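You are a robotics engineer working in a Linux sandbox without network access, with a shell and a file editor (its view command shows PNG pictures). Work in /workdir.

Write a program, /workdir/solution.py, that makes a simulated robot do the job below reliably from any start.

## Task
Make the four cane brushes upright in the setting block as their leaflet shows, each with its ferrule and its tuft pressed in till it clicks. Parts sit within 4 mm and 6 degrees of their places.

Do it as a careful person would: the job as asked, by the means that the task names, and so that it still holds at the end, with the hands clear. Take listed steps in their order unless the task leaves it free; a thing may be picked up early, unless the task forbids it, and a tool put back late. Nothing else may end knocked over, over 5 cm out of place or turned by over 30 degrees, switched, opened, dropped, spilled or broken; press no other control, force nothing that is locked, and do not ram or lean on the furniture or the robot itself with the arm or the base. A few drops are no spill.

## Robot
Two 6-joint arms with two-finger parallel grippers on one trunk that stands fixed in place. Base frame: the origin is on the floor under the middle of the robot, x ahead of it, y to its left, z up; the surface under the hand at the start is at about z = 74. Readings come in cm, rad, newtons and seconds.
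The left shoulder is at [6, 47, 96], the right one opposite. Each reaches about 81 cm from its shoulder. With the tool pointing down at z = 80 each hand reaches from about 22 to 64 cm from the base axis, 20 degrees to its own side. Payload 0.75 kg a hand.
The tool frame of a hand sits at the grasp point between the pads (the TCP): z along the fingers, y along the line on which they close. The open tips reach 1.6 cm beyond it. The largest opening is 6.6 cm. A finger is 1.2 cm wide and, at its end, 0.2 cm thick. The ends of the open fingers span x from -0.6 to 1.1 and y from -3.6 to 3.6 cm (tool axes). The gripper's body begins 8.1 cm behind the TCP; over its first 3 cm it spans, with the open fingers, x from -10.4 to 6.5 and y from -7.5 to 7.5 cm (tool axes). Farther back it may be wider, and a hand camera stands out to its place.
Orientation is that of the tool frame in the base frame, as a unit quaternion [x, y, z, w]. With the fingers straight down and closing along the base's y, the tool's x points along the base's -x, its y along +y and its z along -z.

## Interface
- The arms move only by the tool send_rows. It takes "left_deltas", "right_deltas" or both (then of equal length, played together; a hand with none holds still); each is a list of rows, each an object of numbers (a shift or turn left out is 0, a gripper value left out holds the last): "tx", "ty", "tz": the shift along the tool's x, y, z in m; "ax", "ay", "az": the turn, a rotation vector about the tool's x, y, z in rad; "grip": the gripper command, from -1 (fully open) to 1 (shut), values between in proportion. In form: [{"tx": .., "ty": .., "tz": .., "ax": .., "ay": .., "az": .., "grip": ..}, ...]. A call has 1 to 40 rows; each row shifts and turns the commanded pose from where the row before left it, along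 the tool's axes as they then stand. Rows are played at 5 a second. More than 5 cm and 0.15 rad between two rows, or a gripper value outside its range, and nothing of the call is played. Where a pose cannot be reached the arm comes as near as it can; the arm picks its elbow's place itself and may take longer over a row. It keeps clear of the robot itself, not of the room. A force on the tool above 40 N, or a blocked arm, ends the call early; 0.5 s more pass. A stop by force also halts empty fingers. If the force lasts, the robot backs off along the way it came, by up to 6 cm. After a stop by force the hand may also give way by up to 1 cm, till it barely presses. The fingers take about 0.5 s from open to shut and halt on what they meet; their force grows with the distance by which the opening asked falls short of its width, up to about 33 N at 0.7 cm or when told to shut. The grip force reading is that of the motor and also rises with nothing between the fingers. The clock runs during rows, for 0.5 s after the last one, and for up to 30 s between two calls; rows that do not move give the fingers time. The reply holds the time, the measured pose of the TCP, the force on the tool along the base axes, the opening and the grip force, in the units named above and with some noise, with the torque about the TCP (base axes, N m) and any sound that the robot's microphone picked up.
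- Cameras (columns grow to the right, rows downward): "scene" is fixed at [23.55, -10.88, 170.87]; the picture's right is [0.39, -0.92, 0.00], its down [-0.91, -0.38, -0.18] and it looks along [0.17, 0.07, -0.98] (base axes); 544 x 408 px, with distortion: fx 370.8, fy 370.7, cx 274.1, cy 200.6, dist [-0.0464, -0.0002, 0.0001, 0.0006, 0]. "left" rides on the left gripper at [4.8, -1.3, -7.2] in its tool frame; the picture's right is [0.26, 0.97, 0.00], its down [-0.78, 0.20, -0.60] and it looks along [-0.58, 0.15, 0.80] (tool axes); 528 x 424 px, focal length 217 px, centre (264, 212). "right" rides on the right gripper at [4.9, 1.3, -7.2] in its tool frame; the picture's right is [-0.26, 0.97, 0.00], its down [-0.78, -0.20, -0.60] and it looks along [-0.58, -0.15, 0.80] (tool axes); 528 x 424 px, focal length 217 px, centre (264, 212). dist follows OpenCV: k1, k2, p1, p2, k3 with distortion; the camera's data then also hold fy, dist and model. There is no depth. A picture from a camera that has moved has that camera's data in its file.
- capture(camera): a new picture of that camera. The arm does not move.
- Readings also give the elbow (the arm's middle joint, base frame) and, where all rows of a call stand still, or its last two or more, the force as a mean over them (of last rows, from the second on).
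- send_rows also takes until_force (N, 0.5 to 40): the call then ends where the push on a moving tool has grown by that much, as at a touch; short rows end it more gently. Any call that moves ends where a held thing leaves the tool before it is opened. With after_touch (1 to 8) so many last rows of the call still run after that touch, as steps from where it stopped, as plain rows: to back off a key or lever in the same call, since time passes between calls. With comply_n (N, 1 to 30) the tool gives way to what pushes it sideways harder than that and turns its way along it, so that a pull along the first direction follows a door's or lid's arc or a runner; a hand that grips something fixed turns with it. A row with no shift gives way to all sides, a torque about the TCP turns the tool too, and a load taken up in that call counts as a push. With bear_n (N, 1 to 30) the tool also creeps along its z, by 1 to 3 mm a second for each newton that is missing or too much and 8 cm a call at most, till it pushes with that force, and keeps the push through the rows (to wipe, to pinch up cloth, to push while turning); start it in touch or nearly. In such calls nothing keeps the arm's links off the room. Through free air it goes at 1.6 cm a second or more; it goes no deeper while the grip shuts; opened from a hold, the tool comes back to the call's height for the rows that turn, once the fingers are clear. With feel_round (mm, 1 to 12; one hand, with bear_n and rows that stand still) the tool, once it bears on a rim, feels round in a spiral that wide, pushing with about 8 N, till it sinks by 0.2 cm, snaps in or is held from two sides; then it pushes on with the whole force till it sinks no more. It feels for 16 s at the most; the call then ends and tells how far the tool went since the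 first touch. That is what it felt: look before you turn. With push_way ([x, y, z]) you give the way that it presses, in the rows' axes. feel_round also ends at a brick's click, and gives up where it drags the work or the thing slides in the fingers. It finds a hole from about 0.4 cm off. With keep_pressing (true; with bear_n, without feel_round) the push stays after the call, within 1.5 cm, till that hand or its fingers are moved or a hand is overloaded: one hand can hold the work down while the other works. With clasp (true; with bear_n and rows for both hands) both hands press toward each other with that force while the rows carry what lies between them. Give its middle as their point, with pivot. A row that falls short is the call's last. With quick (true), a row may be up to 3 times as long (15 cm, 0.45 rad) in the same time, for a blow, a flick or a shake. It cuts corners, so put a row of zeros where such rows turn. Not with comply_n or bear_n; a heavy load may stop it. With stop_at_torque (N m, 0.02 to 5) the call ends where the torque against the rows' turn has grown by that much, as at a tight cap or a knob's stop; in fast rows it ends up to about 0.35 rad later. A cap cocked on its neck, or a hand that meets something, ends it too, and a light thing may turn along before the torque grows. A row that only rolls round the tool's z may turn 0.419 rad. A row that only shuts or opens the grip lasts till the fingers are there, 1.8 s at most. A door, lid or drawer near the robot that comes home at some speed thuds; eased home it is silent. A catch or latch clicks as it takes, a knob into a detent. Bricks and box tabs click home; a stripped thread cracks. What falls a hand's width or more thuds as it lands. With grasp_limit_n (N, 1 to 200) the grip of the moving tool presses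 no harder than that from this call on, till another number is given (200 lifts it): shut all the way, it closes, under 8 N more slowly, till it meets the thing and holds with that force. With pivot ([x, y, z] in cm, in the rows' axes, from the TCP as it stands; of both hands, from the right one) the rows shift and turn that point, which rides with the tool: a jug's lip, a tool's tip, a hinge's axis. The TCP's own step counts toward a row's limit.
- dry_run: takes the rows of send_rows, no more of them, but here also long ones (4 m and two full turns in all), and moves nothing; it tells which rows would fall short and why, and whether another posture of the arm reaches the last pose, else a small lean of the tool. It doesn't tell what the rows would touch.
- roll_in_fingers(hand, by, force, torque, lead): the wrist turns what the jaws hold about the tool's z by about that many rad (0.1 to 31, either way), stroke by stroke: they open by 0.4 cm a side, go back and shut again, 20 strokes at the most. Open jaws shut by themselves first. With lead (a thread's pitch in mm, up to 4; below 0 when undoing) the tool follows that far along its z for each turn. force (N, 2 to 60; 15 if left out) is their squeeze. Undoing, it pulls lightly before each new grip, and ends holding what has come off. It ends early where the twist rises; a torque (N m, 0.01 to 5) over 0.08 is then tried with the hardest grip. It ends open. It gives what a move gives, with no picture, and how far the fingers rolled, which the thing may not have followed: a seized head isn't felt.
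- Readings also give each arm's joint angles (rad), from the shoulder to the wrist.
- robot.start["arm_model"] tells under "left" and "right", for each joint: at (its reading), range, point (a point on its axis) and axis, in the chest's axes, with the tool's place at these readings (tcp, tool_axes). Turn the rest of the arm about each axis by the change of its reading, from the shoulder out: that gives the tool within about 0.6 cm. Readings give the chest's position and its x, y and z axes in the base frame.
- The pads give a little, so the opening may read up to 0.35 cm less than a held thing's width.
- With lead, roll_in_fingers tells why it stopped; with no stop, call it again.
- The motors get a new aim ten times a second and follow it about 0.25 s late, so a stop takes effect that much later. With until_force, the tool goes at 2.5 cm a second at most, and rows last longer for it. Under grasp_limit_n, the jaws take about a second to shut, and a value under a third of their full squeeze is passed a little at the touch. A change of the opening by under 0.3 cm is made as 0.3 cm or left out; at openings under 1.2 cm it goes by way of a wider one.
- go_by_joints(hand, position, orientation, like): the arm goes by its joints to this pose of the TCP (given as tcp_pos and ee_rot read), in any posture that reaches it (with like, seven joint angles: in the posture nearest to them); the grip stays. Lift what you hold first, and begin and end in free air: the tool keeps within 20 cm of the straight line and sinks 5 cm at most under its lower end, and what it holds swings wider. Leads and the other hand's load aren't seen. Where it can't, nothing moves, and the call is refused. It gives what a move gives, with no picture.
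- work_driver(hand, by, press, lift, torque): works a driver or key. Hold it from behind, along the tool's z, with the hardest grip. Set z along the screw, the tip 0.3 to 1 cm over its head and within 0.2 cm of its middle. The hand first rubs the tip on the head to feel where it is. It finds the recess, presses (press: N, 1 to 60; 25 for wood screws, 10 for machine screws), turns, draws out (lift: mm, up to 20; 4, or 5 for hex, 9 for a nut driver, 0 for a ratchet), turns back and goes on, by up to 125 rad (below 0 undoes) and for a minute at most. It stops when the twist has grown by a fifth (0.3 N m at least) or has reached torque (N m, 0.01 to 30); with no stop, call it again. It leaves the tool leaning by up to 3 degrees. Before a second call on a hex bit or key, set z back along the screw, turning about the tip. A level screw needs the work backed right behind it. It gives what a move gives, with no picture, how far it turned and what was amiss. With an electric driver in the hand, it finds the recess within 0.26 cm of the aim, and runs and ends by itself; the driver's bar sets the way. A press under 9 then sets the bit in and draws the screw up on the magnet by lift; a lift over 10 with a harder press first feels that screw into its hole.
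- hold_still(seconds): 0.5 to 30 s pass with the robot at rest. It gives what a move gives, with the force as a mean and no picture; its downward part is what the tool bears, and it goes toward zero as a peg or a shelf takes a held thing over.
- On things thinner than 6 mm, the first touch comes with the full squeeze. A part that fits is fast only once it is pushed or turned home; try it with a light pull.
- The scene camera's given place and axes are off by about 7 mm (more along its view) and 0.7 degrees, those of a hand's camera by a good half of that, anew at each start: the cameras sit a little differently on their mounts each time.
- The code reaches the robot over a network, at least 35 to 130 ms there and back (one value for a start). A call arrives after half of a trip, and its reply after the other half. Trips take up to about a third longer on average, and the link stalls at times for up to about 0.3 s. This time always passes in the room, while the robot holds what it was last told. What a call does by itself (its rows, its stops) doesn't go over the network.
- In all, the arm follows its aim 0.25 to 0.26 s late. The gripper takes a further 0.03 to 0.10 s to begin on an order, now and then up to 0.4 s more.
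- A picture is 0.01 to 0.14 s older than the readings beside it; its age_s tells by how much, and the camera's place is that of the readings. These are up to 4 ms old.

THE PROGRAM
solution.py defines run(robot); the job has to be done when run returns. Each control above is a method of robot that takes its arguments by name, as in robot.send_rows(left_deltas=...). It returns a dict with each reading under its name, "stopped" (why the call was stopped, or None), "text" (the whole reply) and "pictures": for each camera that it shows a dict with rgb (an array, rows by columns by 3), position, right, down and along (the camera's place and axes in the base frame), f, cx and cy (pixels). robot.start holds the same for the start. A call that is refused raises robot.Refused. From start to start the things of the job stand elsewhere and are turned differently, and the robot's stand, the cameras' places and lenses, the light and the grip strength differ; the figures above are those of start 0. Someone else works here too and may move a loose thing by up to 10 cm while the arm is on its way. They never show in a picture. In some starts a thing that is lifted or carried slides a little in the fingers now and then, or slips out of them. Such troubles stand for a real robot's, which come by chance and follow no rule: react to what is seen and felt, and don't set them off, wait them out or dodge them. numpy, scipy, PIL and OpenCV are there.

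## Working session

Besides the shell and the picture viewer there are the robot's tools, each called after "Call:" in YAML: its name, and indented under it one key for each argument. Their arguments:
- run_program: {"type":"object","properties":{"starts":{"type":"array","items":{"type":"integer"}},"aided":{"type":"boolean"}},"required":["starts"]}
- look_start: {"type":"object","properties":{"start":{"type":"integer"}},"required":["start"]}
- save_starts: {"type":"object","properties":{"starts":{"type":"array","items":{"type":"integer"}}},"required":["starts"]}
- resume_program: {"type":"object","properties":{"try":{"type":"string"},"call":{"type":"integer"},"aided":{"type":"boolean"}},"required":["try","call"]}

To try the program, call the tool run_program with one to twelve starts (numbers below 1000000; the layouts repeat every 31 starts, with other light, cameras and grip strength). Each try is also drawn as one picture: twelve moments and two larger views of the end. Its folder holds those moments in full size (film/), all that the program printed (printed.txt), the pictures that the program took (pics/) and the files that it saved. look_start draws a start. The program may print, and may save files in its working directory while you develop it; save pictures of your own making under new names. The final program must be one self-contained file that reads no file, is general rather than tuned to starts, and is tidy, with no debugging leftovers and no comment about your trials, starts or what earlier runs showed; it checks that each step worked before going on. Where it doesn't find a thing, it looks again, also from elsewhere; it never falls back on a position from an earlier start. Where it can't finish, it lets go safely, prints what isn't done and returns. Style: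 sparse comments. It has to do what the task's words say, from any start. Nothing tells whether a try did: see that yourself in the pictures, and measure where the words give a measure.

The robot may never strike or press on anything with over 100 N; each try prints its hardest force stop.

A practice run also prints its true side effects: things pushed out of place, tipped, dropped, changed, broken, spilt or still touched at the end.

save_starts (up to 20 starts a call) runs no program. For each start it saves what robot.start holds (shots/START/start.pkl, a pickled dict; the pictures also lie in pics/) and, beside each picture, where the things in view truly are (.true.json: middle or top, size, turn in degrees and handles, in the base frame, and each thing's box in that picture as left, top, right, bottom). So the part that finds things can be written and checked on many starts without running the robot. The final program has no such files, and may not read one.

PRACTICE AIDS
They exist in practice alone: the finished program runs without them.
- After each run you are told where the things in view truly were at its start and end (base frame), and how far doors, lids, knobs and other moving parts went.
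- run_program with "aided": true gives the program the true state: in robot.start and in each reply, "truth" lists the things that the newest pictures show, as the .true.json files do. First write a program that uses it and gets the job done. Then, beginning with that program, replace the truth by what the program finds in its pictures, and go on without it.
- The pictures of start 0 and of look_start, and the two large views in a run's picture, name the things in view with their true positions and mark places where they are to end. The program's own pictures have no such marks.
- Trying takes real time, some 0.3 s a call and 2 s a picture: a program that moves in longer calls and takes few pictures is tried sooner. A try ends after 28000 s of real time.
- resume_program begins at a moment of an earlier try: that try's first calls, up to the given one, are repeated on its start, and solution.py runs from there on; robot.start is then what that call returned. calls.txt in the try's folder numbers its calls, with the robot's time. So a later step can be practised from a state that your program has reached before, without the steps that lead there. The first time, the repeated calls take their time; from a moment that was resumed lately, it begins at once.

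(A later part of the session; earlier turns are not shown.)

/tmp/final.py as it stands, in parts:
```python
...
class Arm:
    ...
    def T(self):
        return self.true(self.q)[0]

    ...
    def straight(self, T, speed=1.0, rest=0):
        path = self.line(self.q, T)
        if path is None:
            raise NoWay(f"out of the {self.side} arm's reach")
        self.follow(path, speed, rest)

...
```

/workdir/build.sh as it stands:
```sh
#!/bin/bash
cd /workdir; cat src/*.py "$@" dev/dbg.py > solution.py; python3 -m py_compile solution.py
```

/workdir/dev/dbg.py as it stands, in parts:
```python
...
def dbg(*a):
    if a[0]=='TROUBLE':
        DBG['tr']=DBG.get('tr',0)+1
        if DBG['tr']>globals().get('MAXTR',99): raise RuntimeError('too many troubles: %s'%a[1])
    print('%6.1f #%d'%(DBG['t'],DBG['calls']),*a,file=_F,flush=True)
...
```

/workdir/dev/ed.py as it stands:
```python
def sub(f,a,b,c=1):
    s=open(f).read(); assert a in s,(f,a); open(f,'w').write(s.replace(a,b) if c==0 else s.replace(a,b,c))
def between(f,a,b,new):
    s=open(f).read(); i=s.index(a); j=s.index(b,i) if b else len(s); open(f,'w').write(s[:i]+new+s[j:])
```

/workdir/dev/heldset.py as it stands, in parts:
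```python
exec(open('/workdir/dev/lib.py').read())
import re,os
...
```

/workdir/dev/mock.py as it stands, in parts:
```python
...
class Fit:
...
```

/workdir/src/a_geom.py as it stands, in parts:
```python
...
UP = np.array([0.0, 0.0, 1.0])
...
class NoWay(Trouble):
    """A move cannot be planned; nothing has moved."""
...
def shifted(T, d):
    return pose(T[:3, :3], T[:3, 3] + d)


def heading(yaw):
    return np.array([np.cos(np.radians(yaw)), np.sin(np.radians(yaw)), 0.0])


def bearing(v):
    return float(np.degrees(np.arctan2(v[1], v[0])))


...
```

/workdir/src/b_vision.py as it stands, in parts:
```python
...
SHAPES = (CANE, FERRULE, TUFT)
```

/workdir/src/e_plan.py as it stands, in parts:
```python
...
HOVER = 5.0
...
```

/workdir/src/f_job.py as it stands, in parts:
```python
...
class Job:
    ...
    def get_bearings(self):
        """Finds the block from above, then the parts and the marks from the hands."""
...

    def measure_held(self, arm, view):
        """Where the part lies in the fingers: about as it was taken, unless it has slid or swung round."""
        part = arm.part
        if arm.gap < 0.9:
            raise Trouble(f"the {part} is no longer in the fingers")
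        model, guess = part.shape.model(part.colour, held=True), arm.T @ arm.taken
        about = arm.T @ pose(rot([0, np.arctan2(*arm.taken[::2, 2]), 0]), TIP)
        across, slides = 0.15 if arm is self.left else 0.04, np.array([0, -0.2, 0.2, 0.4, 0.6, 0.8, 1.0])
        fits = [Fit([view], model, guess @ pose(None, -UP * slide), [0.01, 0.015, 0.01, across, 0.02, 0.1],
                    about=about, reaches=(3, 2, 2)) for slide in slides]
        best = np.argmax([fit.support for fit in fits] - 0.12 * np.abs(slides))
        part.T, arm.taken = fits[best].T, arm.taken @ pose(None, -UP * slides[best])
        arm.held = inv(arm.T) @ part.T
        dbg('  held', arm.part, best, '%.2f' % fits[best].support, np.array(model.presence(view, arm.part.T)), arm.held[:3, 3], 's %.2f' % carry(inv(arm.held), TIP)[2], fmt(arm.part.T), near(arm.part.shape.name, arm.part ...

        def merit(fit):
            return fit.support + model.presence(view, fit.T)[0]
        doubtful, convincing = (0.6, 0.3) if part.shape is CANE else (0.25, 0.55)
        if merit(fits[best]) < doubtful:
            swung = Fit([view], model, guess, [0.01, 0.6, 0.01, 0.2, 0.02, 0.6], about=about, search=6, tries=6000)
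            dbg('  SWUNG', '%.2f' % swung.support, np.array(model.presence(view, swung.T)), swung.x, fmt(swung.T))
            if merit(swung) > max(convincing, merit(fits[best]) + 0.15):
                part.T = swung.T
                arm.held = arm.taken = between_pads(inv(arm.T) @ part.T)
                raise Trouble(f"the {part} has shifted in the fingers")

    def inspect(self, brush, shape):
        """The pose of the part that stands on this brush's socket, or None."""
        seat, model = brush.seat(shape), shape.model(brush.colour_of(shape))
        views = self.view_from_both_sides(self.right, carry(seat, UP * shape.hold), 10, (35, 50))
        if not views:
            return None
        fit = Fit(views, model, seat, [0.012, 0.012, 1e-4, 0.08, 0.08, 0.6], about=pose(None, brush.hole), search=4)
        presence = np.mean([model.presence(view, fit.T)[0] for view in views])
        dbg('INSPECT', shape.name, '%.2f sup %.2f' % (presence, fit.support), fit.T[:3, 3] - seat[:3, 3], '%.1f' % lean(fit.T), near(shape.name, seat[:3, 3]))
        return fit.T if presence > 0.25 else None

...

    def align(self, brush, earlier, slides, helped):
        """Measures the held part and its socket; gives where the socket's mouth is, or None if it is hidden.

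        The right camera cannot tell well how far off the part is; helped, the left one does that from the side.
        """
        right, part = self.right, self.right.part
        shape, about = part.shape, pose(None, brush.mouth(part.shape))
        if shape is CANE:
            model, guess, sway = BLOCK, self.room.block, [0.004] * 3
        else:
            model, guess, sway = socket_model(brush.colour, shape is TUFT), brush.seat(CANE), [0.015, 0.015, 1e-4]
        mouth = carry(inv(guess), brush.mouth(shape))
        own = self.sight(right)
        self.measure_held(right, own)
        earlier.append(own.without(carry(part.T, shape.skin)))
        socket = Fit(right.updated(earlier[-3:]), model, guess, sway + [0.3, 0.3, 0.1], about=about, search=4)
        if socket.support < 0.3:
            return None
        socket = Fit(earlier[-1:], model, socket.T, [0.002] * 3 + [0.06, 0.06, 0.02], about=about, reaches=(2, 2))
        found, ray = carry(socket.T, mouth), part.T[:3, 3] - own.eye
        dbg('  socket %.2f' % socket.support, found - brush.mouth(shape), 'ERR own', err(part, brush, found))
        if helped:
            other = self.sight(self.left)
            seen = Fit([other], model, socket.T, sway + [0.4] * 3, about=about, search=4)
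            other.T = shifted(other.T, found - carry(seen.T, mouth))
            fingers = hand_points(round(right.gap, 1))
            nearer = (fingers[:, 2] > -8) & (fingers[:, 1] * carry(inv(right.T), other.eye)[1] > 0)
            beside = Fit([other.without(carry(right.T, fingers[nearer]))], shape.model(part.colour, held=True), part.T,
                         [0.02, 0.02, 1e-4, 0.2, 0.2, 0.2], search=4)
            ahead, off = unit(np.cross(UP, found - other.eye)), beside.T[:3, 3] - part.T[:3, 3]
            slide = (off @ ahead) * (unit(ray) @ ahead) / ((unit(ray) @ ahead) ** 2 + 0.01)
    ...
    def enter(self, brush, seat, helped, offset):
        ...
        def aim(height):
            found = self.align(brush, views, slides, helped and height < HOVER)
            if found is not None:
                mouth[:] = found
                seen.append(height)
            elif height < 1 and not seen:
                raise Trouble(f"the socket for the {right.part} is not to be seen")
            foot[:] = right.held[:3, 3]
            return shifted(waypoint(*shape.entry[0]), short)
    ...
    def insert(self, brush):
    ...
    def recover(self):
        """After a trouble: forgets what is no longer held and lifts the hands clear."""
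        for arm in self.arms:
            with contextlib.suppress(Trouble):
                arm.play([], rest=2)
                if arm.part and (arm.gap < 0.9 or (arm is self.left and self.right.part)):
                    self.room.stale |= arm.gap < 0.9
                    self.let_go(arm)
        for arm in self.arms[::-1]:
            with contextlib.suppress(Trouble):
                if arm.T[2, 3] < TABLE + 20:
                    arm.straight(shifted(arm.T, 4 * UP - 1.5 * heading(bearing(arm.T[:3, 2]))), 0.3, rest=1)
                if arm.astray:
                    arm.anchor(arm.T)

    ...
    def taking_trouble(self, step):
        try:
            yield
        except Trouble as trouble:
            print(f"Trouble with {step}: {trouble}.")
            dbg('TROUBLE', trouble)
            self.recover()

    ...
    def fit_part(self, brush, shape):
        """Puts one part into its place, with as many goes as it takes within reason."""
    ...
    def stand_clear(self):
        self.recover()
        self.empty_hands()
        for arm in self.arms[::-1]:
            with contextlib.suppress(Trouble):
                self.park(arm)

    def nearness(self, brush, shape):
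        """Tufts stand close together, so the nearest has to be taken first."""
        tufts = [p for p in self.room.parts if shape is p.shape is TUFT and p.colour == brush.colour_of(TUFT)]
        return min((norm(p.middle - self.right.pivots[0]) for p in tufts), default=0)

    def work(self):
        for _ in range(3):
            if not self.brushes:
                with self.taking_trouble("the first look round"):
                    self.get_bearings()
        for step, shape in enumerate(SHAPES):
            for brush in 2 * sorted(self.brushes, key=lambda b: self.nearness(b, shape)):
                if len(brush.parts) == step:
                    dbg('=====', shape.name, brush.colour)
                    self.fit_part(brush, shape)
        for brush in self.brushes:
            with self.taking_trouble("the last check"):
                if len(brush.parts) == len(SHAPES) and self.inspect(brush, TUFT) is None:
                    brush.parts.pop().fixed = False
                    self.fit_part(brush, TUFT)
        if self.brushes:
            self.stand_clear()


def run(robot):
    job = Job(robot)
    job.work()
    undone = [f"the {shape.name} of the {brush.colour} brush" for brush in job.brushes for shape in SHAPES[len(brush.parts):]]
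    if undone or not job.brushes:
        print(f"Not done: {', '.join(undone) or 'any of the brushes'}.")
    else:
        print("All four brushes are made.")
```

```bash
cd /workdir && cat src/c_arm.py; cat src/e_plan.py
```

```text
# ---------------------------------------------------------------- arms

JOINTS = [0, 1, 3, 4, 5, 6]
ROW_KEYS = ("tx", "ty", "tz", "ax", "ay", "az")
WIDEST = 6.6
AT_EASE = np.array([0, 0, 0, 0, 1.0, 0])
STIFFNESS = np.array([105, 195, 255, 45, 45, 15.0]) * 100
# Joint offsets, sag of three joints, turn and shift of the tool, shift of the arm's foot.
ERROR_SPREAD = np.array([0.02, 0.012, 0.012, 0.04, 0.04, 0.04, 0.006, 0.008, 0.008,
                         0.006, 0.006, 0.006, 0.1, 0.1, 0.1, 1.2, 1.2, 0.15])


class Arm:
    """One arm, commanded in joint space, with a fitted model of where its fingers truly are."""

    def __init__(self, robot, side):
        self.robot, self.side = robot, side
        start = robot.start
        model = start["arm_model"][side]
        chest = np.array(start["chest position"], float)
        self.zero = np.array(model["at"])[JOINTS]
        self.pivots = np.array(model["point"])[JOINTS] + chest
        self.axes = unit(np.array(model["axis"])[JOINTS])
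        self.limits = np.array(model["range"])[JOINTS]
        self.tool = pose(Rotation.from_matrix(np.array(model["tool_axes"]).T).as_matrix(), model["tcp"] + chest)
        shoulder, elbow, wrist = self.pivots[[1, 2, 4]]
        self.links = norm(elbow - shoulder), norm(wrist - elbow), norm(self.tool[:3, 3] - wrist)
        self.stretched = self.zero[2] - np.arccos(unit(elbow - shoulder) @ unit(wrist - elbow))
        T, J = self.chain(np.zeros(6))
        self.senses = np.sign([J[5, 0], *(J[3:, 3:] * T[:3, [2, 1, 2]]).sum(0)])
        self.errors = np.zeros(len(ERROR_SPREAD))
        self.sightings = []
        self.astray = True
        self.part = self.held = self.taken = None
        self.read(start)
        self.command = self.q.copy()
        self.grip = 1 - 2 * min(self.gap / WIDEST, 1)
        self.given_mount = inv(self.chain(self.q)[0]) @ camera_pose(start["pictures"][side])
        self.mount = self.given_mount
        self.grey = np.full(3, 150.0)

    def chain(self, q):
        """The tool's pose by the readings, and its Jacobian (shifts, then turns)."""
        R, t, pivots, axes = np.eye(3), np.zeros(3), np.empty((6, 3)), np.empty((6, 3))
        for i in range(6):
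            pivots[i], axes[i] = R @ self.pivots[i] + t, R @ self.axes[i]
            R = R @ rot(self.axes[i] * (q[i] - self.zero[i]))
            t = pivots[i] - R @ self.pivots[i]
        T = pose(R, t) @ self.tool
        return T, np.vstack([np.cross(axes, T[:3, 3] - pivots).T, axes.T])

    def true(self, q, errors=None):
        e = self.errors if errors is None else errors
        bent = q + e[:6]
        bent[[1, 2, 4]] += e[6:9] * self.chain(q)[1][2, [1, 2, 4]] / [50, 40, 20]
        T, J = self.chain(bent)
        return shifted(T @ pose(rot(e[9:12]), e[12:15]), e[15:18]), J

    @property
    def T(self):
        return self.true(self.q)[0]

    @property
    def trail(self):
        """How far the tool stands above its command."""
        return self.chain(self.q)[0][2, 3] - self.chain(self.command)[0][2, 3]

    def radial(self, point):
        return bearing(np.asarray(point, float) - self.pivots[0])

    def unchain(self, T, near):
        """The inverse of chain with the elbow up and the wrist as it is in near, or None."""
        upper, fore, hand = self.links
        v = carry(T, [0, 0, -hand]) - self.pivots[1]
        d = norm(v)
        if not 12 < d < upper + fore:
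            return None
        bend = np.arccos((d * d - upper ** 2 - fore ** 2) / (2 * upper * fore))
        slope = np.arccos(v[2] / d) - np.arctan2(fore * np.sin(bend), upper + fore * np.cos(bend))
        arm = [self.senses[0] * np.arctan2(v[1], v[0]), slope - self.stretched, bend + self.stretched]
        R = self.chain(np.r_[arm, 0, 0, 0])[0][:3, :3].T @ T[:3, :3]
        options = []
        for side in (1, -1):
            roll = np.arctan2(side * R[1, 2], side * R[0, 2])
            tip = side * np.arccos(np.clip(R[2, 2], -1, 1))
            rest = (rot(UP * roll) @ rot([0, tip, 0])).T @ R
            options.append(np.r_[arm, self.senses[1:] * [roll, tip, np.arctan2(rest[1, 0], rest[0, 0])]])
        return min(options, key=lambda q: norm(q - near))

    def posture(self, T, near=AT_EASE):
        """Joint readings that put the fingers at T, or None."""
        plain = shifted(T @ inv(pose(rot(self.errors[9:12]), self.errors[12:15])), -self.errors[15:18])
        bent = self.unchain(plain, near)
        if bent is None:
            return None
        q = bent - self.errors[:6]
        q[[1, 2, 4]] -= self.errors[6:9] * self.chain(q)[1][2, [1, 2, 4]] / [50, 40, 20]
        inside = (q > self.limits[:, 0] + 0.03).all() and (q < self.limits[:, 1] - 0.03).all()
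        return q if inside and q[2] > self.stretched + 0.15 else None

    def reaching(self, T):
        """The posture for T whose wrist is neither far from the present one nor wound up."""
        for near in ((self.q + AT_EASE) / 2, AT_EASE):
            q = self.posture(T, near)
            if q is not None:
                return q
        raise NoWay(f"out of the {self.side} arm's reach")

    def refine(self, T, weights):
        at, J = self.chain(self.q)
        miss = np.r_[T[:3, 3] - at[:3, 3], rotvec(T @ inv(at))]
        W = np.repeat(weights, 3) ** -2.0
        self.q = self.q + np.linalg.solve(J.T @ (J * W[:, None]) + np.eye(6) / 0.001 ** 2, J.T @ (W * miss))

    def listen(self, reply):
        if self.part and "snap" in reply["text"]:
            self.part.clicked = True
        return reply

    def read(self, reply):
        self.reply = self.listen(reply)
        self.q = np.array(reply[self.side + "_joint angles"], float)[JOINTS]
        self.gap = reply[self.side + "_finger_gap"]
        R = Rotation.from_quat(reply[self.side + "_ee_rot"]).as_matrix()
        self.refine(pose(R, reply[self.side + "_tcp_pos"]), (0.005, 0.001))

    def picture(self):
        return self.listen(self.robot.capture(camera=self.side))["pictures"][self.side]

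    def look(self):
        picture = self.picture()
        self.refine(camera_pose(picture) @ inv(self.given_mount), (0.005, 0.0003))
        view = View(picture, self.T @ self.mount, self.grey)
        view.hide_fingers(self.T, self.gap)
        view.q = self.q.copy()
        return view

    def updated(self, views):
        for view in views:
            view.T = self.true(view.q)[0] @ self.mount
        return views

    def note_grey(self):
        """With the hand over bare table: how the camera shows its grey."""
        self.grey = np.median(self.picture()["rgb"][20:150, 150:-150].reshape(-1, 3), 0)

    def calibrate(self):
        """Finds how the camera sits from the fingers in its picture; tells whether that worked."""
        view, fingers, fits = View(self.picture(), self.given_mount, self.grey), finger_edges(self.gap), []
        spread = [0.003] * 3 + [0.45, 0.3, 0.45]
        for darkest in (75, 110):
            silhouette = copy.copy(view)
            silhouette.image, silhouette.fields = np.maximum(view.image, darkest), {}
            rough = Fit([silhouette], fingers, np.eye(4), spread, about=self.given_mount, search=8, reaches=(4,))
            fits.append(Fit([view], fingers, rough.T, spread, about=self.given_mount, reaches=(3, 2, 2)))
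        fit = max(fits, key=lambda f: f.support)
        if fit.support > 0.7:
            self.mount = inv(fit.T) @ self.given_mount
        return fit.support > 0.7

    def learn(self, seen, landmark, information):
        """Refits the error model to one more sighting of a landmark; seen is its pose in the camera."""
        noise = np.linalg.inv(information + 1e-6 * np.eye(6)) + np.diag([0.0012] * 3 + [0.015] * 3) ** 2
        self.sightings = self.sightings[:5] + self.sightings[5:][-14:] + [
            (self.q.copy(), seen, landmark, np.linalg.cholesky(np.linalg.inv(noise)).T)]

        def misses(x):
            out = []
            for q, seen, landmark, scale in self.sightings:
                D = inv(landmark) @ self.true(q, x * ERROR_SPREAD)[0] @ self.mount @ seen
                out.append(scale @ np.r_[cv2.Rodrigues(D[:3, :3])[0].ravel(), D[:3, 3]])
            return np.array(out)
        x = self.errors / ERROR_SPREAD
        miss = misses(x)
        J = np.stack([(misses(x + d) - miss) / 1e-3 for d in 1e-3 * np.eye(len(x))], -1)
        step, weight = np.zeros(len(x)), np.ones(len(miss))
        for _ in range(4):
            H = np.einsum("k,kia,kib->ab", weight, J, J) + np.eye(len(x))
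            step = -np.linalg.solve(H, np.einsum("k,kia,ki->a", weight, J, miss) + x)
            weight = 1 / (1 + ((miss + J @ step) ** 2).sum(1) / 20)
        self.errors = (x + step) * ERROR_SPREAD

    # ---- motion

    def call(self, control, **arguments):
        try:
            self.read(control(**arguments))
        except self.robot.Refused as refusal:
            self.astray = True
            raise Trouble(f"the {self.side} arm refused: {refusal}") from None
        if self.reply["stopped"]:
            self.command = self.q.copy()
            raise Trouble(f"the {self.side} arm {self.reply['stopped']}")

    def anchor(self, T):
        """Goes to T by the robot's own planner, after which the commanded pose is known."""
        q = self.reaching(T)
        T = self.chain(q)[0]
        self.call(self.robot.go_by_joints, hand=self.side, position=T[:3, 3].tolist(), like=np.insert(q, 2, 0).tolist(),
                  orientation=Rotation.from_matrix(T[:3, :3]).as_quat().tolist())
        self.command, self.astray = q, False

    def play(self, commands, speed=1.0, rest=0):
        """Takes the joints' command through these values."""
        rows, last = [], self.command
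        at = self.chain(last)[0]
        for command in commands:
            J = self.chain((last + command) / 2)[1] @ (command - last)
            parts = max(norm(J[:3]) / 3, norm(J[3:]) / 0.11, np.abs(command - last).max() / 0.12) / speed
            for share in np.linspace(0, 1, int(parts) + 2)[1:]:
                to = self.chain(last + (command - last) * share)[0]
                step = inv(at) @ to
                rows.append(dict(zip(ROW_KEYS, np.r_[step[:3, 3] / 100, rotvec(step)].tolist()), grip=self.grip))
                at = to
            last = command
        rows += [{"grip": self.grip}] * rest
        self.command = np.array(last)
        for i in range(0, len(rows), 40):
            self.call(self.robot.send_rows, **{self.side + "_deltas": rows[i:i + 40]})
            if "out of reach" in self.reply["text"]:
                self.command, self.astray = self.q.copy(), True
                raise Trouble(f"the {self.side} arm fell short")
        if np.abs(self.command - self.q)[3:].max() > 0.5:
            same = self.unchain(at, self.q)
            self.command = self.q.copy() if same is None else same

    def settle(self):
        """Comes to rest in free air, where the tool has to point as it was commanded."""
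        self.play([], rest=1)
        meant = self.chain(self.command - self.lead(np.zeros(6), self.q))[0]
        if norm(rotvec(meant @ inv(self.chain(self.q)[0]))) > 0.08:
            self.command, self.astray = self.q.copy(), True
            raise Trouble(f"the {self.side} arm has strayed from its command")

    def lead(self, way, q):
        """How far the command has to lead each joint for it to move that way against its friction."""
        load = abs(self.chain(q)[1][2, 1]) / 65
        low = np.array([-4.5, -38 * load, -18, -3, -10, -5]) / 1000
        high = np.array([4.5, -10 * load, 5, 3, 1, 5]) / 1000
        return (low + high) / 2 + (high - low) / 2 * np.clip(way / 0.002, -1, 1)

    def follow(self, path, speed=1.0, rest=0):
        """Passes through these joint readings in free air."""
        commands, last = [], self.q
        for q in path:
            commands.append(q + self.lead(q - last, q))
            last = q
        self.play(commands, speed, rest)

    def line(self, start, T, step=2.5):
        """Joint readings on the straight way from the readings start to the pose T, or None."""
        at, path = self.true(start)[0], [start]
        turn, shift = rotvec(inv(at) @ T), T[:3, 3] - at[:3, 3]
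        for share in np.linspace(0, 1, int(max(norm(shift), 25 * norm(turn)) / step) + 2)[1:]:
            q = self.posture(pose(at[:3, :3] @ rot(turn * share), at[:3, 3] + shift * share), path[-1])
            if q is None or np.abs(q - path[-1]).max() > 0.7:
                return None
            path.append(q)
        return path[1:]

    def straight(self, T, speed=1.0, rest=0):
        path = self.line(self.q, T)
        if path is None:
            raise NoWay(f"out of the {self.side} arm's reach")
        self.follow(path, speed, rest)

    def glide(self, shift, roll=0.0, speed=0.14, rest=1):
        """Shifts the command and rolls it about the tool's z."""
        at, path = self.chain(self.command)[0], [self.command]
        for share in np.linspace(0, 1, int(max(norm(shift) / 1.6, abs(roll) / 0.2)) + 2):
            path.append(self.unchain(shifted(at @ pose(rot(UP * roll * share)), shift * share), path[-1]))
            if path[-1] is None:
                raise NoWay(f"out of the {self.side} arm's reach")
        self.play(np.array(path[2:]) - path[1] + path[0], speed, rest)

    def descent(self, goal, keenness, outward=False):
        """A way down onto goal on which each big joint keeps turning one way against its friction.

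        Gives the shift per cm of height, and as columns the shifts that those joints' progress makes.
        """
        q = self.reaching(goal)
        rates = np.linalg.inv(self.chain(q)[1])[:3, :3]
        falling = -rates[:, 2]
        senses = np.array([1, 1, -1 if outward or falling[2] < -0.004 else 1])
        wanted = senses * np.maximum(senses * falling, keenness * np.array([0.003, 0, 0.016]))
        level = np.linalg.solve(rates[::2, :2], (wanted - falling)[::2])
        return np.r_[-level, 1], np.linalg.inv(senses[:, None] * rates)

    def creep(self, point, target, progress, roll=0.0):
        """One step of a point of the tool toward target in which no big joint turns back."""
        step = target - carry(self.T @ pose(rot(UP * roll)), point)
        self.glide(progress @ nnls(progress, step)[0], roll, 0.2 if roll else 0.14)

    def bearing_down(self, point):
        """What the joints' command needs on top for each newton with which a point of the tool is to push down."""
        at, J = self.true(self.q)
        return -(J[2] + np.cross(J[3:].T, at[:3, :3] @ point)[:, 2]) / STIFFNESS

    def jaws(self, gap):
        self.grip = float(np.clip(1 - 2 * gap / WIDEST, -1, 1))
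        self.play([], rest=3)


# ---------------------------------------------------------------- keeping clear

TIP = np.array([0.42, 0.0, 1.0])
HOVER = 5.0


class Part:
    def __init__(self, shape, colour, T):
        self.shape, self.colour, self.T = shape, colour, T
        self.model, self.fixed, self.clicked = shape.model(colour), False, False

    def __str__(self):
        return f"{self.colour} {self.shape.name}".strip()

    @property
    def middle(self):
        return carry(self.T, UP * self.shape.length / 2)

    @property
    def poses(self):
        """A ferrule is the same from either end."""
        flipped = self.T @ pose(rot([np.pi, 0, 0]), UP * self.shape.length)
        return [self.T, flipped] if self.shape is FERRULE and lean(self.T) > 45 else [self.T]

    def distance(self, points):
        x, y, s = carry(inv(self.T), points).T
        beyond = np.maximum(-s, s - self.shape.length)
        return np.hypot(np.maximum(np.hypot(x, y) - self.shape.radius(s), 0), np.maximum(beyond, 0))


def box_distance(points, T, half):
    return np.linalg.norm(np.maximum(np.abs(carry(inv(T), points)) - half, 0), axis=1)


def grip_on(s, pitch, roll=0):
    """The tool's pose in a part's frame when it holds the part s from its foot."""
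    return placing(pointing(roll, pitch), TIP, UP * s)


def between_pads(held):
    """A part's pose in the tool's frame once the closing fingers have centred it."""
    return shifted(held, [0, -carry(held, UP * carry(inv(held), TIP)[2])[1], 0])


def roll_for(tilt, held):
    """The roll about the tool's z that tilts a held part by so many degrees."""
    return 2 * np.arcsin(min(np.sin(np.radians(tilt) / 2) / max(np.hypot(*held[:2, 2]), 0.01), 0.6))


def swing(a, b):
    """Joint readings from a to b; the forearm does not roll while the wrist is nearly straight."""
    path = np.linspace(a, b, int(np.abs(b - a) @ [25, 25, 18, 4, 8, 4] / 1.5) + 2)
    progress = np.cumsum(np.r_[0, 0.02 + (np.abs(path[1:, 4]) > 0.3)])
    path[:, 3::2] = a[3::2] + np.outer(progress / progress[-1], b[3::2] - a[3::2])
    return list(path)


class Room:
    """What is known to stand on the table, and where the hands fit in between."""

    def __init__(self, arms):
        self.arms, self.block, self.leaflet, self.parts, self.holder = arms, None, None, [], []
        self.stale = False

    def from_leaflet(self, points):
        x, y, z = carry(inv(self.leaflet), points).T
        outside = np.maximum([0.525 * z - 0.85 * x, np.abs(y) - 21, np.maximum(z - 26.5, x - 20)], 0)
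        return np.linalg.norm(outside, axis=0) - 0.4

    def on_table(self, points):
        """Whether loose parts may lie at these places."""
        x, y, z = carry(inv(self.block), points).T
        off_block = (np.abs(x) > 3.6) | (np.abs(y) > 13.4) | (z > 1.2)
        return (x > -35) & (x < 20) & (np.abs(y) < 44) & off_block & (self.from_leaflet(points) > 0)

    def note_holder(self):
        """The holder lies under the tufts that stand."""
        feet = np.array([p.T[:3, 3] for p in self.parts if p.shape is TUFT and not p.fixed and lean(p.T) < 45])
        for foot in feet:
            along = rot(UP * np.radians(bearing(np.linalg.svd(feet - feet.mean(0))[2][0])))
            if all(norm(T[:2, 3] - foot[:2]) > 1.5 for T in self.holder):
                self.holder.append(pose(along, [*foot[:2], TABLE + 1.1]))

    def obstacles(self, arm, skip=None, other_hand=False):
        """A function that gives the distances of points from each thing in the way of this arm."""
        hands = [cKDTree(carry(a.T, hand_points(round(a.gap, 1)))) for a in self.arms if other_hand and a is not arm]
        parts = [p for p in self.parts if p is not skip and p is not arm.part]

        def distances(points):
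            beyond = -36.5 - carry(inv(self.block), points)[:, 1]
            clutter = np.maximum(-beyond, points[:, 2] - TABLE - np.interp(beyond, (8, 14), (1.7, 6)))
            rows = [points[:, 2] - TABLE, self.from_leaflet(points), clutter,
                    box_distance(points, shifted(self.block, -1.4 * UP), (3.2, 13, 1.4))]
            rows.append(np.min([rows[0] + 9] + [box_distance(points, T, (2.8, 2.2, 1.1)) for T in self.holder], 0))
            rows += [hand.query(points, distance_upper_bound=12)[0] - 0.5 for hand in hands]
            return np.array(rows + [p.distance(points) for p in parts])
        return distances

    def ease(self, arm, goal, gap, distances, near=None):
        """The cost of working with the tool at goal, and the posture for it."""
        q = arm.posture(goal) if near is None else arm.posture(goal, near)
        if q is None or abs(q[4]) < 0.22:
            return np.inf, None
        above = arm.posture(shifted(goal, HOVER * UP), q)
        if above is None:
            return np.inf, None
        points = hand_points(gap)
        tips = carry(goal, points[points[:, 2] > 1.6])
        margins = np.r_[0.2 + 0.09 * np.linalg.norm(points - TIP, axis=1), np.full(2 * len(tips), 0.7)]
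        points = np.vstack([carry(goal, points), tips + HOVER / 2 * UP, tips + HOVER * UP])
        crowding = (margins / np.maximum(distances(points), 1e-3)).max(1)
        if crowding.max() > 2:
            return np.inf, None
        straight_wrist = min(abs(q[4]), abs(above[4])) if q[4] * above[4] > 0 else 0
        strain = np.maximum([(1 - min(q[2], above[2])) / 0.3, (0.6 - straight_wrist) / 0.2, (q[1] - 1.0) / 0.12], 0)
        return (crowding ** 2).sum() + (strain ** 2).sum() + 0.1 * (q[3] ** 2 + q[5] ** 2), q

    def best_turn(self, arm, frame, grip, gap, distances, tilt=0):
        """The easiest way round a part's axis for this grip: its cost and the tool's pose in the frame.

        With tilt, there must also be room to roll the part that far about its foot, and the shift
        that goes with the roll must not turn a big joint back.
        """
        best, roll = (np.inf, None), roll_for(tilt, inv(grip))
        for turn in range(0, 360, 8):
            turned = pose(rot(UP * np.radians(turn))) @ grip
            cost, q = self.ease(arm, frame @ turned, gap, distances)
            if tilt and cost < best[0]:
                rolled = placing((frame @ turned)[:3, :3] @ rot(UP * roll), inv(grip)[:3, 3], frame[:3, 3] + 2 * UP)
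                inward = max(bearing(rolled[:3, 2]) - arm.radial(frame[:3, 3]), 0)
                cost += 0.5 * self.ease(arm, rolled, 1.8, distances, q)[0] + roll ** 2 + (inward / 12) ** 2
            best = min(best, (cost, turned), key=lambda option: option[0])
        return best

    def resting_places(self, arm):
        """Tool poses in which the held part can be left where both hands reach it, the gentlest first."""
        shape, distances = arm.part.shape, self.obstacles(arm)
        skin, middle = carry(arm.held, shape.skin), carry(arm.held, UP * shape.length / 2)
        spots = carry(self.block, [(x, y, TABLE + 1 - BLOCK_TOP) for x in range(-24, -9, 2) for y in range(2, 14, 2)])
        spot, options = spots[np.argmax(distances(spots)[1:].min(0))], []
        for yaw, pitch in itertools.product(range(0, 360, 15), range(-60, 81, 5)):
            T = placing(pointing(yaw, pitch), middle, spot)
            slant, sink = abs(90 - lean(T @ arm.held)), carry(T, TIP)[2] - TABLE - 1.15
            if shape is FERRULE or slant > 45:
                sink = min(sink, carry(T, skin)[:, 2].min() - TABLE - 0.1)
            extra = (3 + slant / 8) * (slant < 86) if shape is FERRULE else (slant / 15) ** 2
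            extra += (1.5 / max(distances(carry(T, skin) * [1, 1, 0] + UP * spot[2])[1:].min(), 0.3)) ** 2
            for drop in (0, 1, 2.5):
                goal = shifted(T, UP * (drop - sink))
                options.append((extra + 10 * drop + self.ease(arm, goal, 3.2, distances)[0], goal))
        return [goal for cost, goal in sorted(options, key=lambda o: o[0]) if np.isfinite(cost)]

    def route(self, arm, T):
        """Joint readings on a clear way to the pose T, in three legs."""
        q = arm.reaching(T)
        distances, start = self.obstacles(arm, other_hand=True), arm.T
        points = hand_points(round(arm.gap, 1))
        if arm.part:
            points = np.vstack([points, carry(arm.held, arm.part.shape.skin)])

        def way_out(at, posture, lift, draw):
            path = arm.line(posture, shifted(at, UP * lift - draw * heading(arm.radial(at[:3, 3]))))
            return path and [posture] + path

        def slack(path):
            poses = [arm.chain(p)[0] for p in path]
            clear = np.array([distances(carry(arm.true(p)[0], points)).min() for p in path])
            ends = [np.array([norm(P[:3, 3] - poses[i][:3, 3]) for P in poses]) for i in (0, -1)]
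            wanted = np.minimum.reduce([np.full(len(path), 3.0), clear[0] + 0.2 * ends[0], clear[-1] + 0.2 * ends[1]])
            return (clear - wanted).min()

        options = []
        for lifts in ((0, 0), (3, 0), (0, 4), (4, 4), (8, 0), (0, 8), (8, 8), (13, 4), (4, 13), (13, 13), (19, 19)):
            for draw in (0.1, 0.7):
                up, down = way_out(start, arm.q, lifts[0], draw * lifts[0]), way_out(T, q, lifts[1], draw * lifts[1])
                if up and down:
                    legs = [up, swing(up[-1], down[-1]), down[::-1]]
                    options.append((slack(sum(legs, [])), legs))
                    if options[-1][0] > -0.3:
                        return legs
        if options and max(o[0] for o in options) > -1.2:
            return max(options, key=lambda o: o[0])[1]
        raise NoWay(f"no clear way for the {arm.side} hand")

    def lookout(self, arm, point, toward, spans, slopes):
        """A pose from which the hand's camera sees the point beneath its fingers, looking about toward."""
        distances, points, best = self.obstacles(arm, other_hand=True), hand_points(round(arm.gap, 1)), (np.inf, None)
        for turn, span, slope, aside in itertools.product(range(-40, 41, 10), spans, slopes, (-20, 0, 20)):
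            ray = heading(toward + turn) * np.cos(np.radians(slope)) - UP * np.sin(np.radians(slope))
            cost = (turn / 25) ** 2 + (span / spans[0]) ** 2 + ((slope - slopes[0]) / 20) ** 2 + (aside / 30) ** 2
            T = placing(pointing(toward + turn + aside, 78 - slope), arm.mount[:3, 3], point - span * ray)
            q = arm.posture(T) if cost < best[0] else None
            if q is not None and q[2] > 0.5:
                clear = distances(carry(T, points)).min()
                hidden = distances(point - np.outer(np.arange(3.5, span), ray)).min() < 0.8
                cost += (2.5 / max(clear - 1.5, 1e-3)) ** 2 + 5 * hidden
                best = min(best, (cost, T), key=lambda o: o[0])
        if best[0] > 50:
            raise NoWay(f"the {arm.side} camera finds no place to look from")
        return best[1]
```

```bash
cd /workdir && cat dev/ed.py && grep -h "INSPECT" runs/03[46]_*/printed.txt | awk '{for(i=1;i<=NF;i++) if($i=="INSPECT"){print $(i+1), $(i+2)}}' | sort -k1,1 -k2,2n | awk '{a[$1]=a[$1]" "$2; n[$1]++} END{for(k in a){split(a[k],v," "); print k, n[k], "low:", v[1],v[2],v[3],v[4],v[5], "median", v[int(n[k]/2)]}}'; cat runs/039_start122/printed.txt; cat runs/039_start12[38]/printed.txt
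```

```text
def sub(f,a,b,c=1):
    s=open(f).read(); assert a in s,(f,a); open(f,'w').write(s.replace(a,b) if c==0 else s.replace(a,b,c))
def between(f,a,b,new):
    s=open(f).read(); i=s.index(a); j=s.index(b,i) if b else len(s); open(f,'w').write(s[:i]+new+s[j:])
Trouble with the white brush: the coconut tuft has shifted in the fingers.
Trouble with the white brush: the socket for the coconut tuft is not to be seen.
Trouble with the white brush: the socket for the coconut tuft is not to be seen.
Trouble with the white brush: the socket for the coconut tuft is not to be seen.
Trouble with the white brush: the socket for the coconut tuft is not to be seen.
Trouble with the white brush: the socket for the coconut tuft is not to be seen.
Trouble with the white brush: the socket for the coconut tuft is not to be seen.
Trouble with the white brush: the socket for the coconut tuft is not to be seen.
Trouble with the white brush: the socket for the coconut tuft is not to be seen.
Trouble with the white brush: the socket for the coconut tuft is not to be seen.
Trouble with the white brush: the socket for the coconut tuft is not to be seen.
Trouble with the white brush: the socket for the coconut tuft is not to be seen.
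Not done: the tuft of the white brush.
Trouble with the red brush: the red cane has shifted in the fingers.
Trouble with the red brush: the red cane had to be moved first.
All four brushes are made.
Trouble with the blue brush: the blue cane has shifted in the fingers.
All four brushes are made.
```

```bash
cd /workdir && cat dev/mock.py | head -120
```

```text
"""python3 dev/mock.py START [drop rate]: runs solution.py on a kinematic fake with oracle vision"""
import sys,os,pickle,json,glob,time
S=int(sys.argv[1]); RATE=float(sys.argv[2]) if len(sys.argv)>2 else 0
src=open('/workdir/solution.py').read(); os.makedirs('/workdir/runs/off%d'%S,exist_ok=True); os.chdir('/workdir/runs/off%d'%S)
exec(compile(src,'solution.py','exec')); cv2.setNumThreads(1); cv2.imwrite=lambda *a:0
rng=np.random.default_rng(S); B=pose(None,[60.7,-8,BLOCK_TOP]); W=[]; th={}
for f in glob.glob(f'/workdir/shots/{S}/pics/*.true.json'):
    d=json.load(open(f))
    for t in (d if isinstance(d,list) else d['things']): th[t['name'],tuple(t['centre'])]=t
for t in th.values():
    n=t['name']; k=(CANE,n.split('-')[0]) if 'bound' in n else (FERRULE,'') if 'ferrule' in n else (TUFT,n.split()[0]) if n.endswith('tuft') else None
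    if k: a=heading(t['yaw']+90) if t['tilt']>45 else UP; W.append(Part(*k,upright(np.array(t['centre'])-a*k[0].length/2,a)))
class Fake:
    class Refused(Exception): pass
    def __init__(s):
        s.start=pickle.load(open(f'/workdir/shots/{S}/start.pkl','rb')); s.A={k:Arm(s,k) for k in ('left','right')}; s.t=0; s.hold={}
        for a in s.A.values(): a.c=a.q.copy()
    def reply(s,text='',stopped=None):
        r=dict(text=text,stopped=stopped,time_s=s.t)
        for k,a in s.A.items():
            T=a.T; r.update({k+'_joint angles':np.insert(a.q,2,0),k+'_finger_gap':a.gap,k+'_tcp_pos':T[:3,3],k+'_ee_rot':Rotation.from_matrix(T[:3,:3]).as_quat(),k+'_ft_force':[0,0,0]})
        return r
    def go_by_joints(s,hand,position,orientation,like):
        a=s.A[hand]; a.q=np.array(like)[JOINTS]; a.c=a.q.copy(); return s.reply()
    def fall(s,p):
        for y in HOLES:
            seat=Brush('red',carry(B,[0,y,0])).seat(p.shape)
            if norm((p.T[:3,3]-seat[:3,3])[:2])<.4 and p.T[2,3]<seat[2,3]+p.shape.depth-.3: p.T=shifted(seat,UP*.5*(rng.random()<RATE*10)); return
        st=p.shape.stances[0] if p.shape is FERRULE and lean(p.T)<10 and p.T[2,3]<75 else p.shape.stances[1+rng.integers(35)]
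        m=p.middle; m[0]=min(m[0],51); p.T=shifted(st,(m-carry(st,UP*p.shape.length/2))*[1,1,0])
    def send_rows(s,**k):
        (side,rows),=k.items(); side=side[:-7]; a=s.A[side]; T=a.chain(a.c)[0]; text=''; assert 0<len(rows)<=40
        for r in rows:
            v=np.array([r.get(x,0) for x in ROW_KEYS]); assert norm(v[:3])<=.05 and norm(v[3:])<=.15,v
            T=T@pose(rot(v[3:]),v[:3]*100); c=a.unchain(T,a.c); assert c is not None; c=2*c-a.unchain(a.chain(c)[0],c); c+=a.unchain(T,c)-a.unchain(a.chain(c)[0],c); a.c=c; s.t+=.2
            lo,hi=(a.lead(w*np.ones(6),c) for w in (-1,1)); a.q=np.clip(a.q,c-hi,c-lo)
        s.t+=.5; g=(1-rows[-1]['grip'])/2*6.6
        if side in s.hold:
            p,H=s.hold[side]; z0=p.T[2,3]; p.T=a.T@H
            for y in HOLES:
                seat=Brush('red',carry(B,[0,y,0])).seat(p.shape); d=seat[:3,3]-p.T[:3,3]
                if norm(d[:2])<1.3 and abs(d[2])<6 and lean(p.T)<12 and d[2]>-p.shape.depth+.5:
                    q=a.posture(shifted(a.T,np.r_[d[:2],max(d[2],0)]),a.q); a.q=q if q is not None else a.q; p.T=a.T@H
            if p.shape is TUFT and z0>83.45>p.T[2,3] and abs(p.T[0,3]-60.7)<.5: text='heard: snap'
            slip=len(rows)>3 and rng.random()<RATE and len(s.hold)==1
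            if g>2 or slip:
                del s.hold[side]
                if not any(h[0] is p for h in s.hold.values()): s.fall(p)
                if slip: a.gap=0; a.c=a.q.copy(); return s.reply(stopped='stopped: the held thing left the tool')
        elif g<1 and a.gap>2:
            for p in W:
                if p.distance(carry(a.T,TIP)[None])[0]<.01: s.hold[side]=(p,inv(a.T)@p.T)
        a.gap=1.7 if side in s.hold else g
        return s.reply(text)
    def capture(s,camera):
        p=dict(s.start['pictures'][camera],rgb=np.zeros((64,64,3),np.uint8))
        if camera!='scene': a=s.A[camera]; C=a.T@a.given_mount; p.update(position=C[:3,3],right=C[:3,0],down=C[:3,1],along=C[:3,2])
        return dict(s.reply(),pictures={camera:p})
def closest(T): return min(W,key=lambda p:min(norm(P[:3,3]-T[:3,3]) for P in p.poses))
class Fit:
    def __init__(s,views,model,guess,spread,**k):
        s.T=guess; s.support=.7; s.count=50; s.x=np.zeros(6); s.information=np.eye(6); p=closest(guess)
        if isinstance(model,Turned) and model.bands[0][0]<5 and norm(p.T[:3,3]-guess[:3,3])<.8: s.T=shifted(guess,p.T[:3,3]-guess[:3,3])
Turned.presence=lambda s,v,T:(.6*any(norm(P[:3,3]-T[:3,3])<.8 for P in closest(T).poses),1)
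LF=pose(None,[68,0 if S==21 else -8,74.5]); find_fixture=lambda v,m,h:(200,B if m is BLOCK else LF); read_marks=lambda v,b:dict(enumerate(TUFT_FOR)); Arm.calibrate=lambda s:True
find_parts=lambda views,shape,colour,allowed,most:[(.7,p.T) for p in W if p.shape is shape and p.colour==colour and allowed(p.middle[None])[0]]
t=time.time(); R=Fake(); run(R); print('robot %.0f s, cpu %.0f s'%(R.t,time.time()-t)); os.system('grep -A14 Traceback dbg.txt | tail -14')
```

```bash
cd /workdir && ls runs/036_start104 | head -20; cat runs/03[46]_*/dbg.txt | grep "INSPECT" | awk '{for(i=1;i<=NF;i++) if($i=="INSPECT"){print $(i+1), $(i+2)}}' | sort -k1,1 -k2,2n | awk '{a[$1]=a[$1]" "$2; n[$1]++} END{for(k in a){split(a[k],v," "); print k, n[k], "low:", v[1],v[2],v[3],v[4],v[5], "median", v[int(n[k]/2)]}}'
```

```text
calls.txt
dbg.pkl
dbg.txt
film
film.png
pics
printed.txt
solution.py
v0003.png
v0005.png
v0006.png
v0008.png
v0009.png
v0013.png
v0016.png
v0019.png
v0022.png
v0025.png
v0031.png
v0034.png
tuft 223 low: 0.56 0.60 0.61 0.62 0.62 median 0.81
cane 92 low: 0.41 0.44 0.45 0.45 0.45 median 0.52
ferrule 92 low: 0.55 0.65 0.68 0.70 0.70 median 0.87
```

```bash
cd /workdir && cat > /tmp/e1.py <<'EOF'
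import sys; sys.path.insert(0,'/workdir/dev')
from ed import *
f='/workdir/src/f_job.py'
sub(f,'''    def measure_held(self, arm, view):
        """Where the part lies in the fingers: about as it was taken, unless it has slid or swung round."""''',
'''    def measure_held(self, arm, view, free=True):
        """Where the part lies in the fingers: about as it was taken, unless it has slid or swung round.

        A swing is only looked for in free air, as a socket hides the part's foot.
        """''')
sub(f,"        if merit(fits[best]) < doubtful:","        if free and merit(fits[best]) < doubtful:")
sub(f,"    def align(self, brush, earlier, slides, helped):","    def align(self, brush, earlier, slides, helped, high=False):")
sub(f,"        self.measure_held(right, own)\n","        self.measure_held(right, own, free=high)\n")
sub(f,"        if helped:\n            other = self.sight","        if helped and not high:\n            other = self.sight")
sub(f,"self.align(brush, views, slides, helped and height < HOVER)","self.align(brush, views, slides, helped, height == HOVER)")
sub(f,'''        if not views:
            return None
        fit = Fit(views, model, seat''','''        if not views:
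            raise NoWay(f"no place to look at the {brush.colour} brush from")
        fit = Fit(views, model, seat''')
sub(f,'''                    arm.straight(shifted(arm.T, 4 * UP - 1.5 * heading(bearing(arm.T[:3, 2]))), 0.3, rest=1)
''','''                    back = 0 if arm.part else 1.5
                    arm.straight(shifted(arm.T, 4 * UP - back * heading(bearing(arm.T[:3, 2]))), 0.3, rest=1)
''')
between(f,"    def work(self):","def run(robot)",'''    def is_intact(self, brush):
        """Looks at the brush once more, and strikes off the parts that are no longer on it."""
        count = len(brush.parts)
        with self.taking_trouble("the last check"):
            while brush.parts and self.inspect(brush, brush.parts[-1].shape) is None:
                print(f"The {brush.parts[-1]} has come off the {brush.colour} brush.")
                brush.parts.pop().fixed, self.room.stale = False, True
        return len(brush.parts) == count

    def work(self):
        for _ in range(3):
            if not self.brushes:
                with self.taking_trouble("the first look round"):
                    self.get_bearings()
        for _ in range(2):
            for step, shape in enumerate(SHAPES):
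                for brush in 2 * sorted(self.brushes, key=lambda b: self.nearness(b, shape)):
                    if len(brush.parts) == step:
                        dbg('=====', shape.name, brush.colour)
                        self.fit_part(brush, shape)
            if all([self.is_intact(brush) for brush in self.brushes]):
                break
        if self.brushes:
            self.stand_clear()


''')
EOF
python3 /tmp/e1.py && diff old/src_039/f_job.py src/f_job.py | grep -c '^[<>]'; ./build.sh && nproc && (python3 -W ignore dev/mock.py 3 > /tmp/m3.txt 2>&1 & python3 -W ignore dev/mock.py 5 0.02 > /tmp/m5.txt 2>&1 & python3 -W ignore dev/mock.py 7 0.02 > /tmp/m7.txt 2>&1; wait); tail -n 12 /tmp/m3.txt /tmp/m5.txt /tmp/m7.txt | cut -c1-160
```

```text
49
2
==> /tmp/m3.txt <==
All four brushes are made.
robot 1164 s, cpu 74 s

==> /tmp/m5.txt <==
Trouble with the white brush: no ferrule is to be found.
Trouble with the white brush: no ferrule is to be found.
Trouble with the white brush: no ferrule is to be found.
Trouble with the white brush: no ferrule is to be found.
Trouble with the white brush: no ferrule is to be found.
Trouble with the white brush: no ferrule is to be found.
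Trouble with the white brush: no ferrule is to be found.
Trouble with the white brush: no ferrule is to be found.
Trouble with the white brush: no ferrule is to be found.
Trouble with the white brush: no ferrule is to be found.
Not done: the ferrule of the white brush, the tuft of the white brush.
robot 2602 s, cpu 96 s

==> /tmp/m7.txt <==
The white cane is not on the white brush.
Trouble with the white brush: the white cane had to be moved first.
Trouble with the blue brush: the right arm stopped: the held thing left the tool.
Trouble with the blue brush: the fingers have missed the iris tuft.
Trouble with the blue brush: the fingers have missed the iris tuft.
Trouble with the blue brush: the fingers have missed the iris tuft.
Trouble with the blue brush: the fingers have missed the iris tuft.
Trouble with the blue brush: the fingers have missed the iris tuft.
Trouble with the white brush: the right arm stopped: the held thing left the tool.
Trouble with the white brush: no clear way for the right hand.
All four brushes are made.
robot 1897 s, cpu 116 s
```

```bash
cd /workdir && uniq -c /tmp/m5.txt | cut -c1-150; grep -n "found ferrule" runs/off5/dbg.txt | cut -c1-260 | sed -n '1,8p'; grep -n "TROUBLE\|=====" runs/off5/dbg.txt | cut -c1-120 | head -20; grep -B12 -m1 "missed the iris" runs/off7/dbg.txt | cut -c1-200
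```

```text
      1 Trouble with the red brush: the right arm stopped: the held thing left the tool.
     12 Trouble with the white brush: no ferrule is to be found.
      1 Not done: the ferrule of the white brush, the tuft of the white brush.
      1 robot 2602 s, cpu 96 s
11:  41.8 #35   found ferrule  [(0.7, '[43.3 -0.6 74. ]/[ 0.  0. 90.]', None), (0.7, '[52.9  4.  74. ]/[ 0.  0. 90.]', None), (0.7, '[53.4 -7.8 74. ]/[ 0.  0. 90.]', None), (0.7, '[ 51.3 -17.5  74. ]/[ 0.  0. 90.]', None)]
260: 659.5 #513   found ferrule  [(0.7, '[60.7  1.  83. ]/[ 0.  0. 90.]', None), (0.7, '[52.9  4.  74. ]/[ 0.  0. 90.]', None), (0.7, '[53.4 -7.8 74. ]/[ 0.  0. 90.]', None)]
339: 854.4 #668   found ferrule  [(0.7, '[60.7  1.  83. ]/[ 0.  0. 90.]', None)]
348: 931.0 #719   found ferrule  [(0.7, '[60.7  1.  83. ]/[ 0.  0. 90.]', None)]
358: 978.4 #751   found ferrule  [(0.7, '[60.7  1.  83. ]/[ 0.  0. 90.]', None)]
367:1055.0 #802   found ferrule  [(0.7, '[60.7  1.  83. ]/[ 0.  0. 90.]', None)]
377:1102.4 #834   found ferrule  [(0.7, '[60.7  1.  83. ]/[ 0.  0. 90.]', None)]
386:1179.0 #885   found ferrule  [(0.7, '[60.7  1.  83. ]/[ 0.  0. 90.]', None)]
13:  41.8 #35 ===== cane red
73: 180.8 #147 ===== cane blue
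119: 290.5 #234 ===== cane black
180: 441.2 #349 ===== cane white
226: 552.7 #436 ===== ferrule red
249: 608.5 #475 TROUBLE the right arm stopped: the held thing left the tool
251: 620.7 #485 ===== ferrule blue
295: 739.8 #577 ===== ferrule black
330: 816.2 #640 ===== ferrule white
349: 931.0 #719 TROUBLE no ferrule is to be found
368:1055.0 #802 TROUBLE no ferrule is to be found
387:1179.0 #885 TROUBLE no ferrule is to be found
406:1303.0 #968 TROUBLE no ferrule is to be found
425:1427.0 #1051 TROUBLE no ferrule is to be found
444:1551.0 #1134 TROUBLE no ferrule is to be found
445:1560.2 #1140 ===== ferrule white
464:1676.8 #1219 TROUBLE no ferrule is to be found
483:1800.8 #1302 TROUBLE no ferrule is to be found
502:1924.8 #1385 TROUBLE no ferrule is to be found
521:2048.8 #1468 TROUBLE no ferrule is to be found
1142.8 #861   cone 2.2 miss [ 0.   -0.01  0.01] rot [-0.  -0.1 -0. ] [  4. -11.   5.  -3. -10.   5.] [ 0.18 -0.06  1.  ]
1144.1 #862 TROUBLE the right arm stopped: the held thing left the tool
1163.8 #875 INSPECT tuft 0.60 sup 0.70 [ 0.   0.  -0.4] 0.0 None
1163.8 #875 take right iris tuft 1.1 (80, 8, 5.6, array([ 0.85,  0.98,  1.25,  1.11, -0.8 , -0.81]))
1175.9 #881   part iris tuft sup 0.70 n 50 [0.6 1. ] [0. 0. 0. 0. 0. 0.] [60.7 -5.  83. ]/[ 0.  0. 90.] None
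1179.2 #885   part iris tuft sup 0.70 n 50 [0.6 1. ] [0. 0. 0. 0. 0. 0.] [60.7 -5.  83. ]/[ 0.  0. 90.] None
1179.2 #885   cone 2.2 miss [-0.01 -0.02  0.  ] rot [-0. -0.  0.] [  4. -10. -18.  -3. -10.   5.] [ 0.06 -0.05  1.  ]
1180.5 #886   cone 1.2 miss [-0.01 -0.02  0.  ] rot [-0. -0. -0.] [  4. -10. -18.  -3. -10.   5.] 
1181.6 #888   part iris tuft sup 0.70 n 50 [0.6 1. ] [0. 0. 0. 0. 0. 0.] [60.7 -5.  83. ]/[ 0.  0. 90.] None
1181.6 #888   cone 0.5 miss [-0.01 -0.01  0.  ] rot [-0. -0. -0.] [  4. -10. -18.  -3. -10.   5.] 
1182.7 #889   cone 0 miss [-0.   -0.01  0.  ] rot [-0. -0. -0.] [  4. -10. -18.  -3. -10.   5.] 
1183.8 #890 gap 0.0 [-0.01 -0.    2.5 ]
1184.9 #891 TROUBLE the fingers have missed the iris tuft
```

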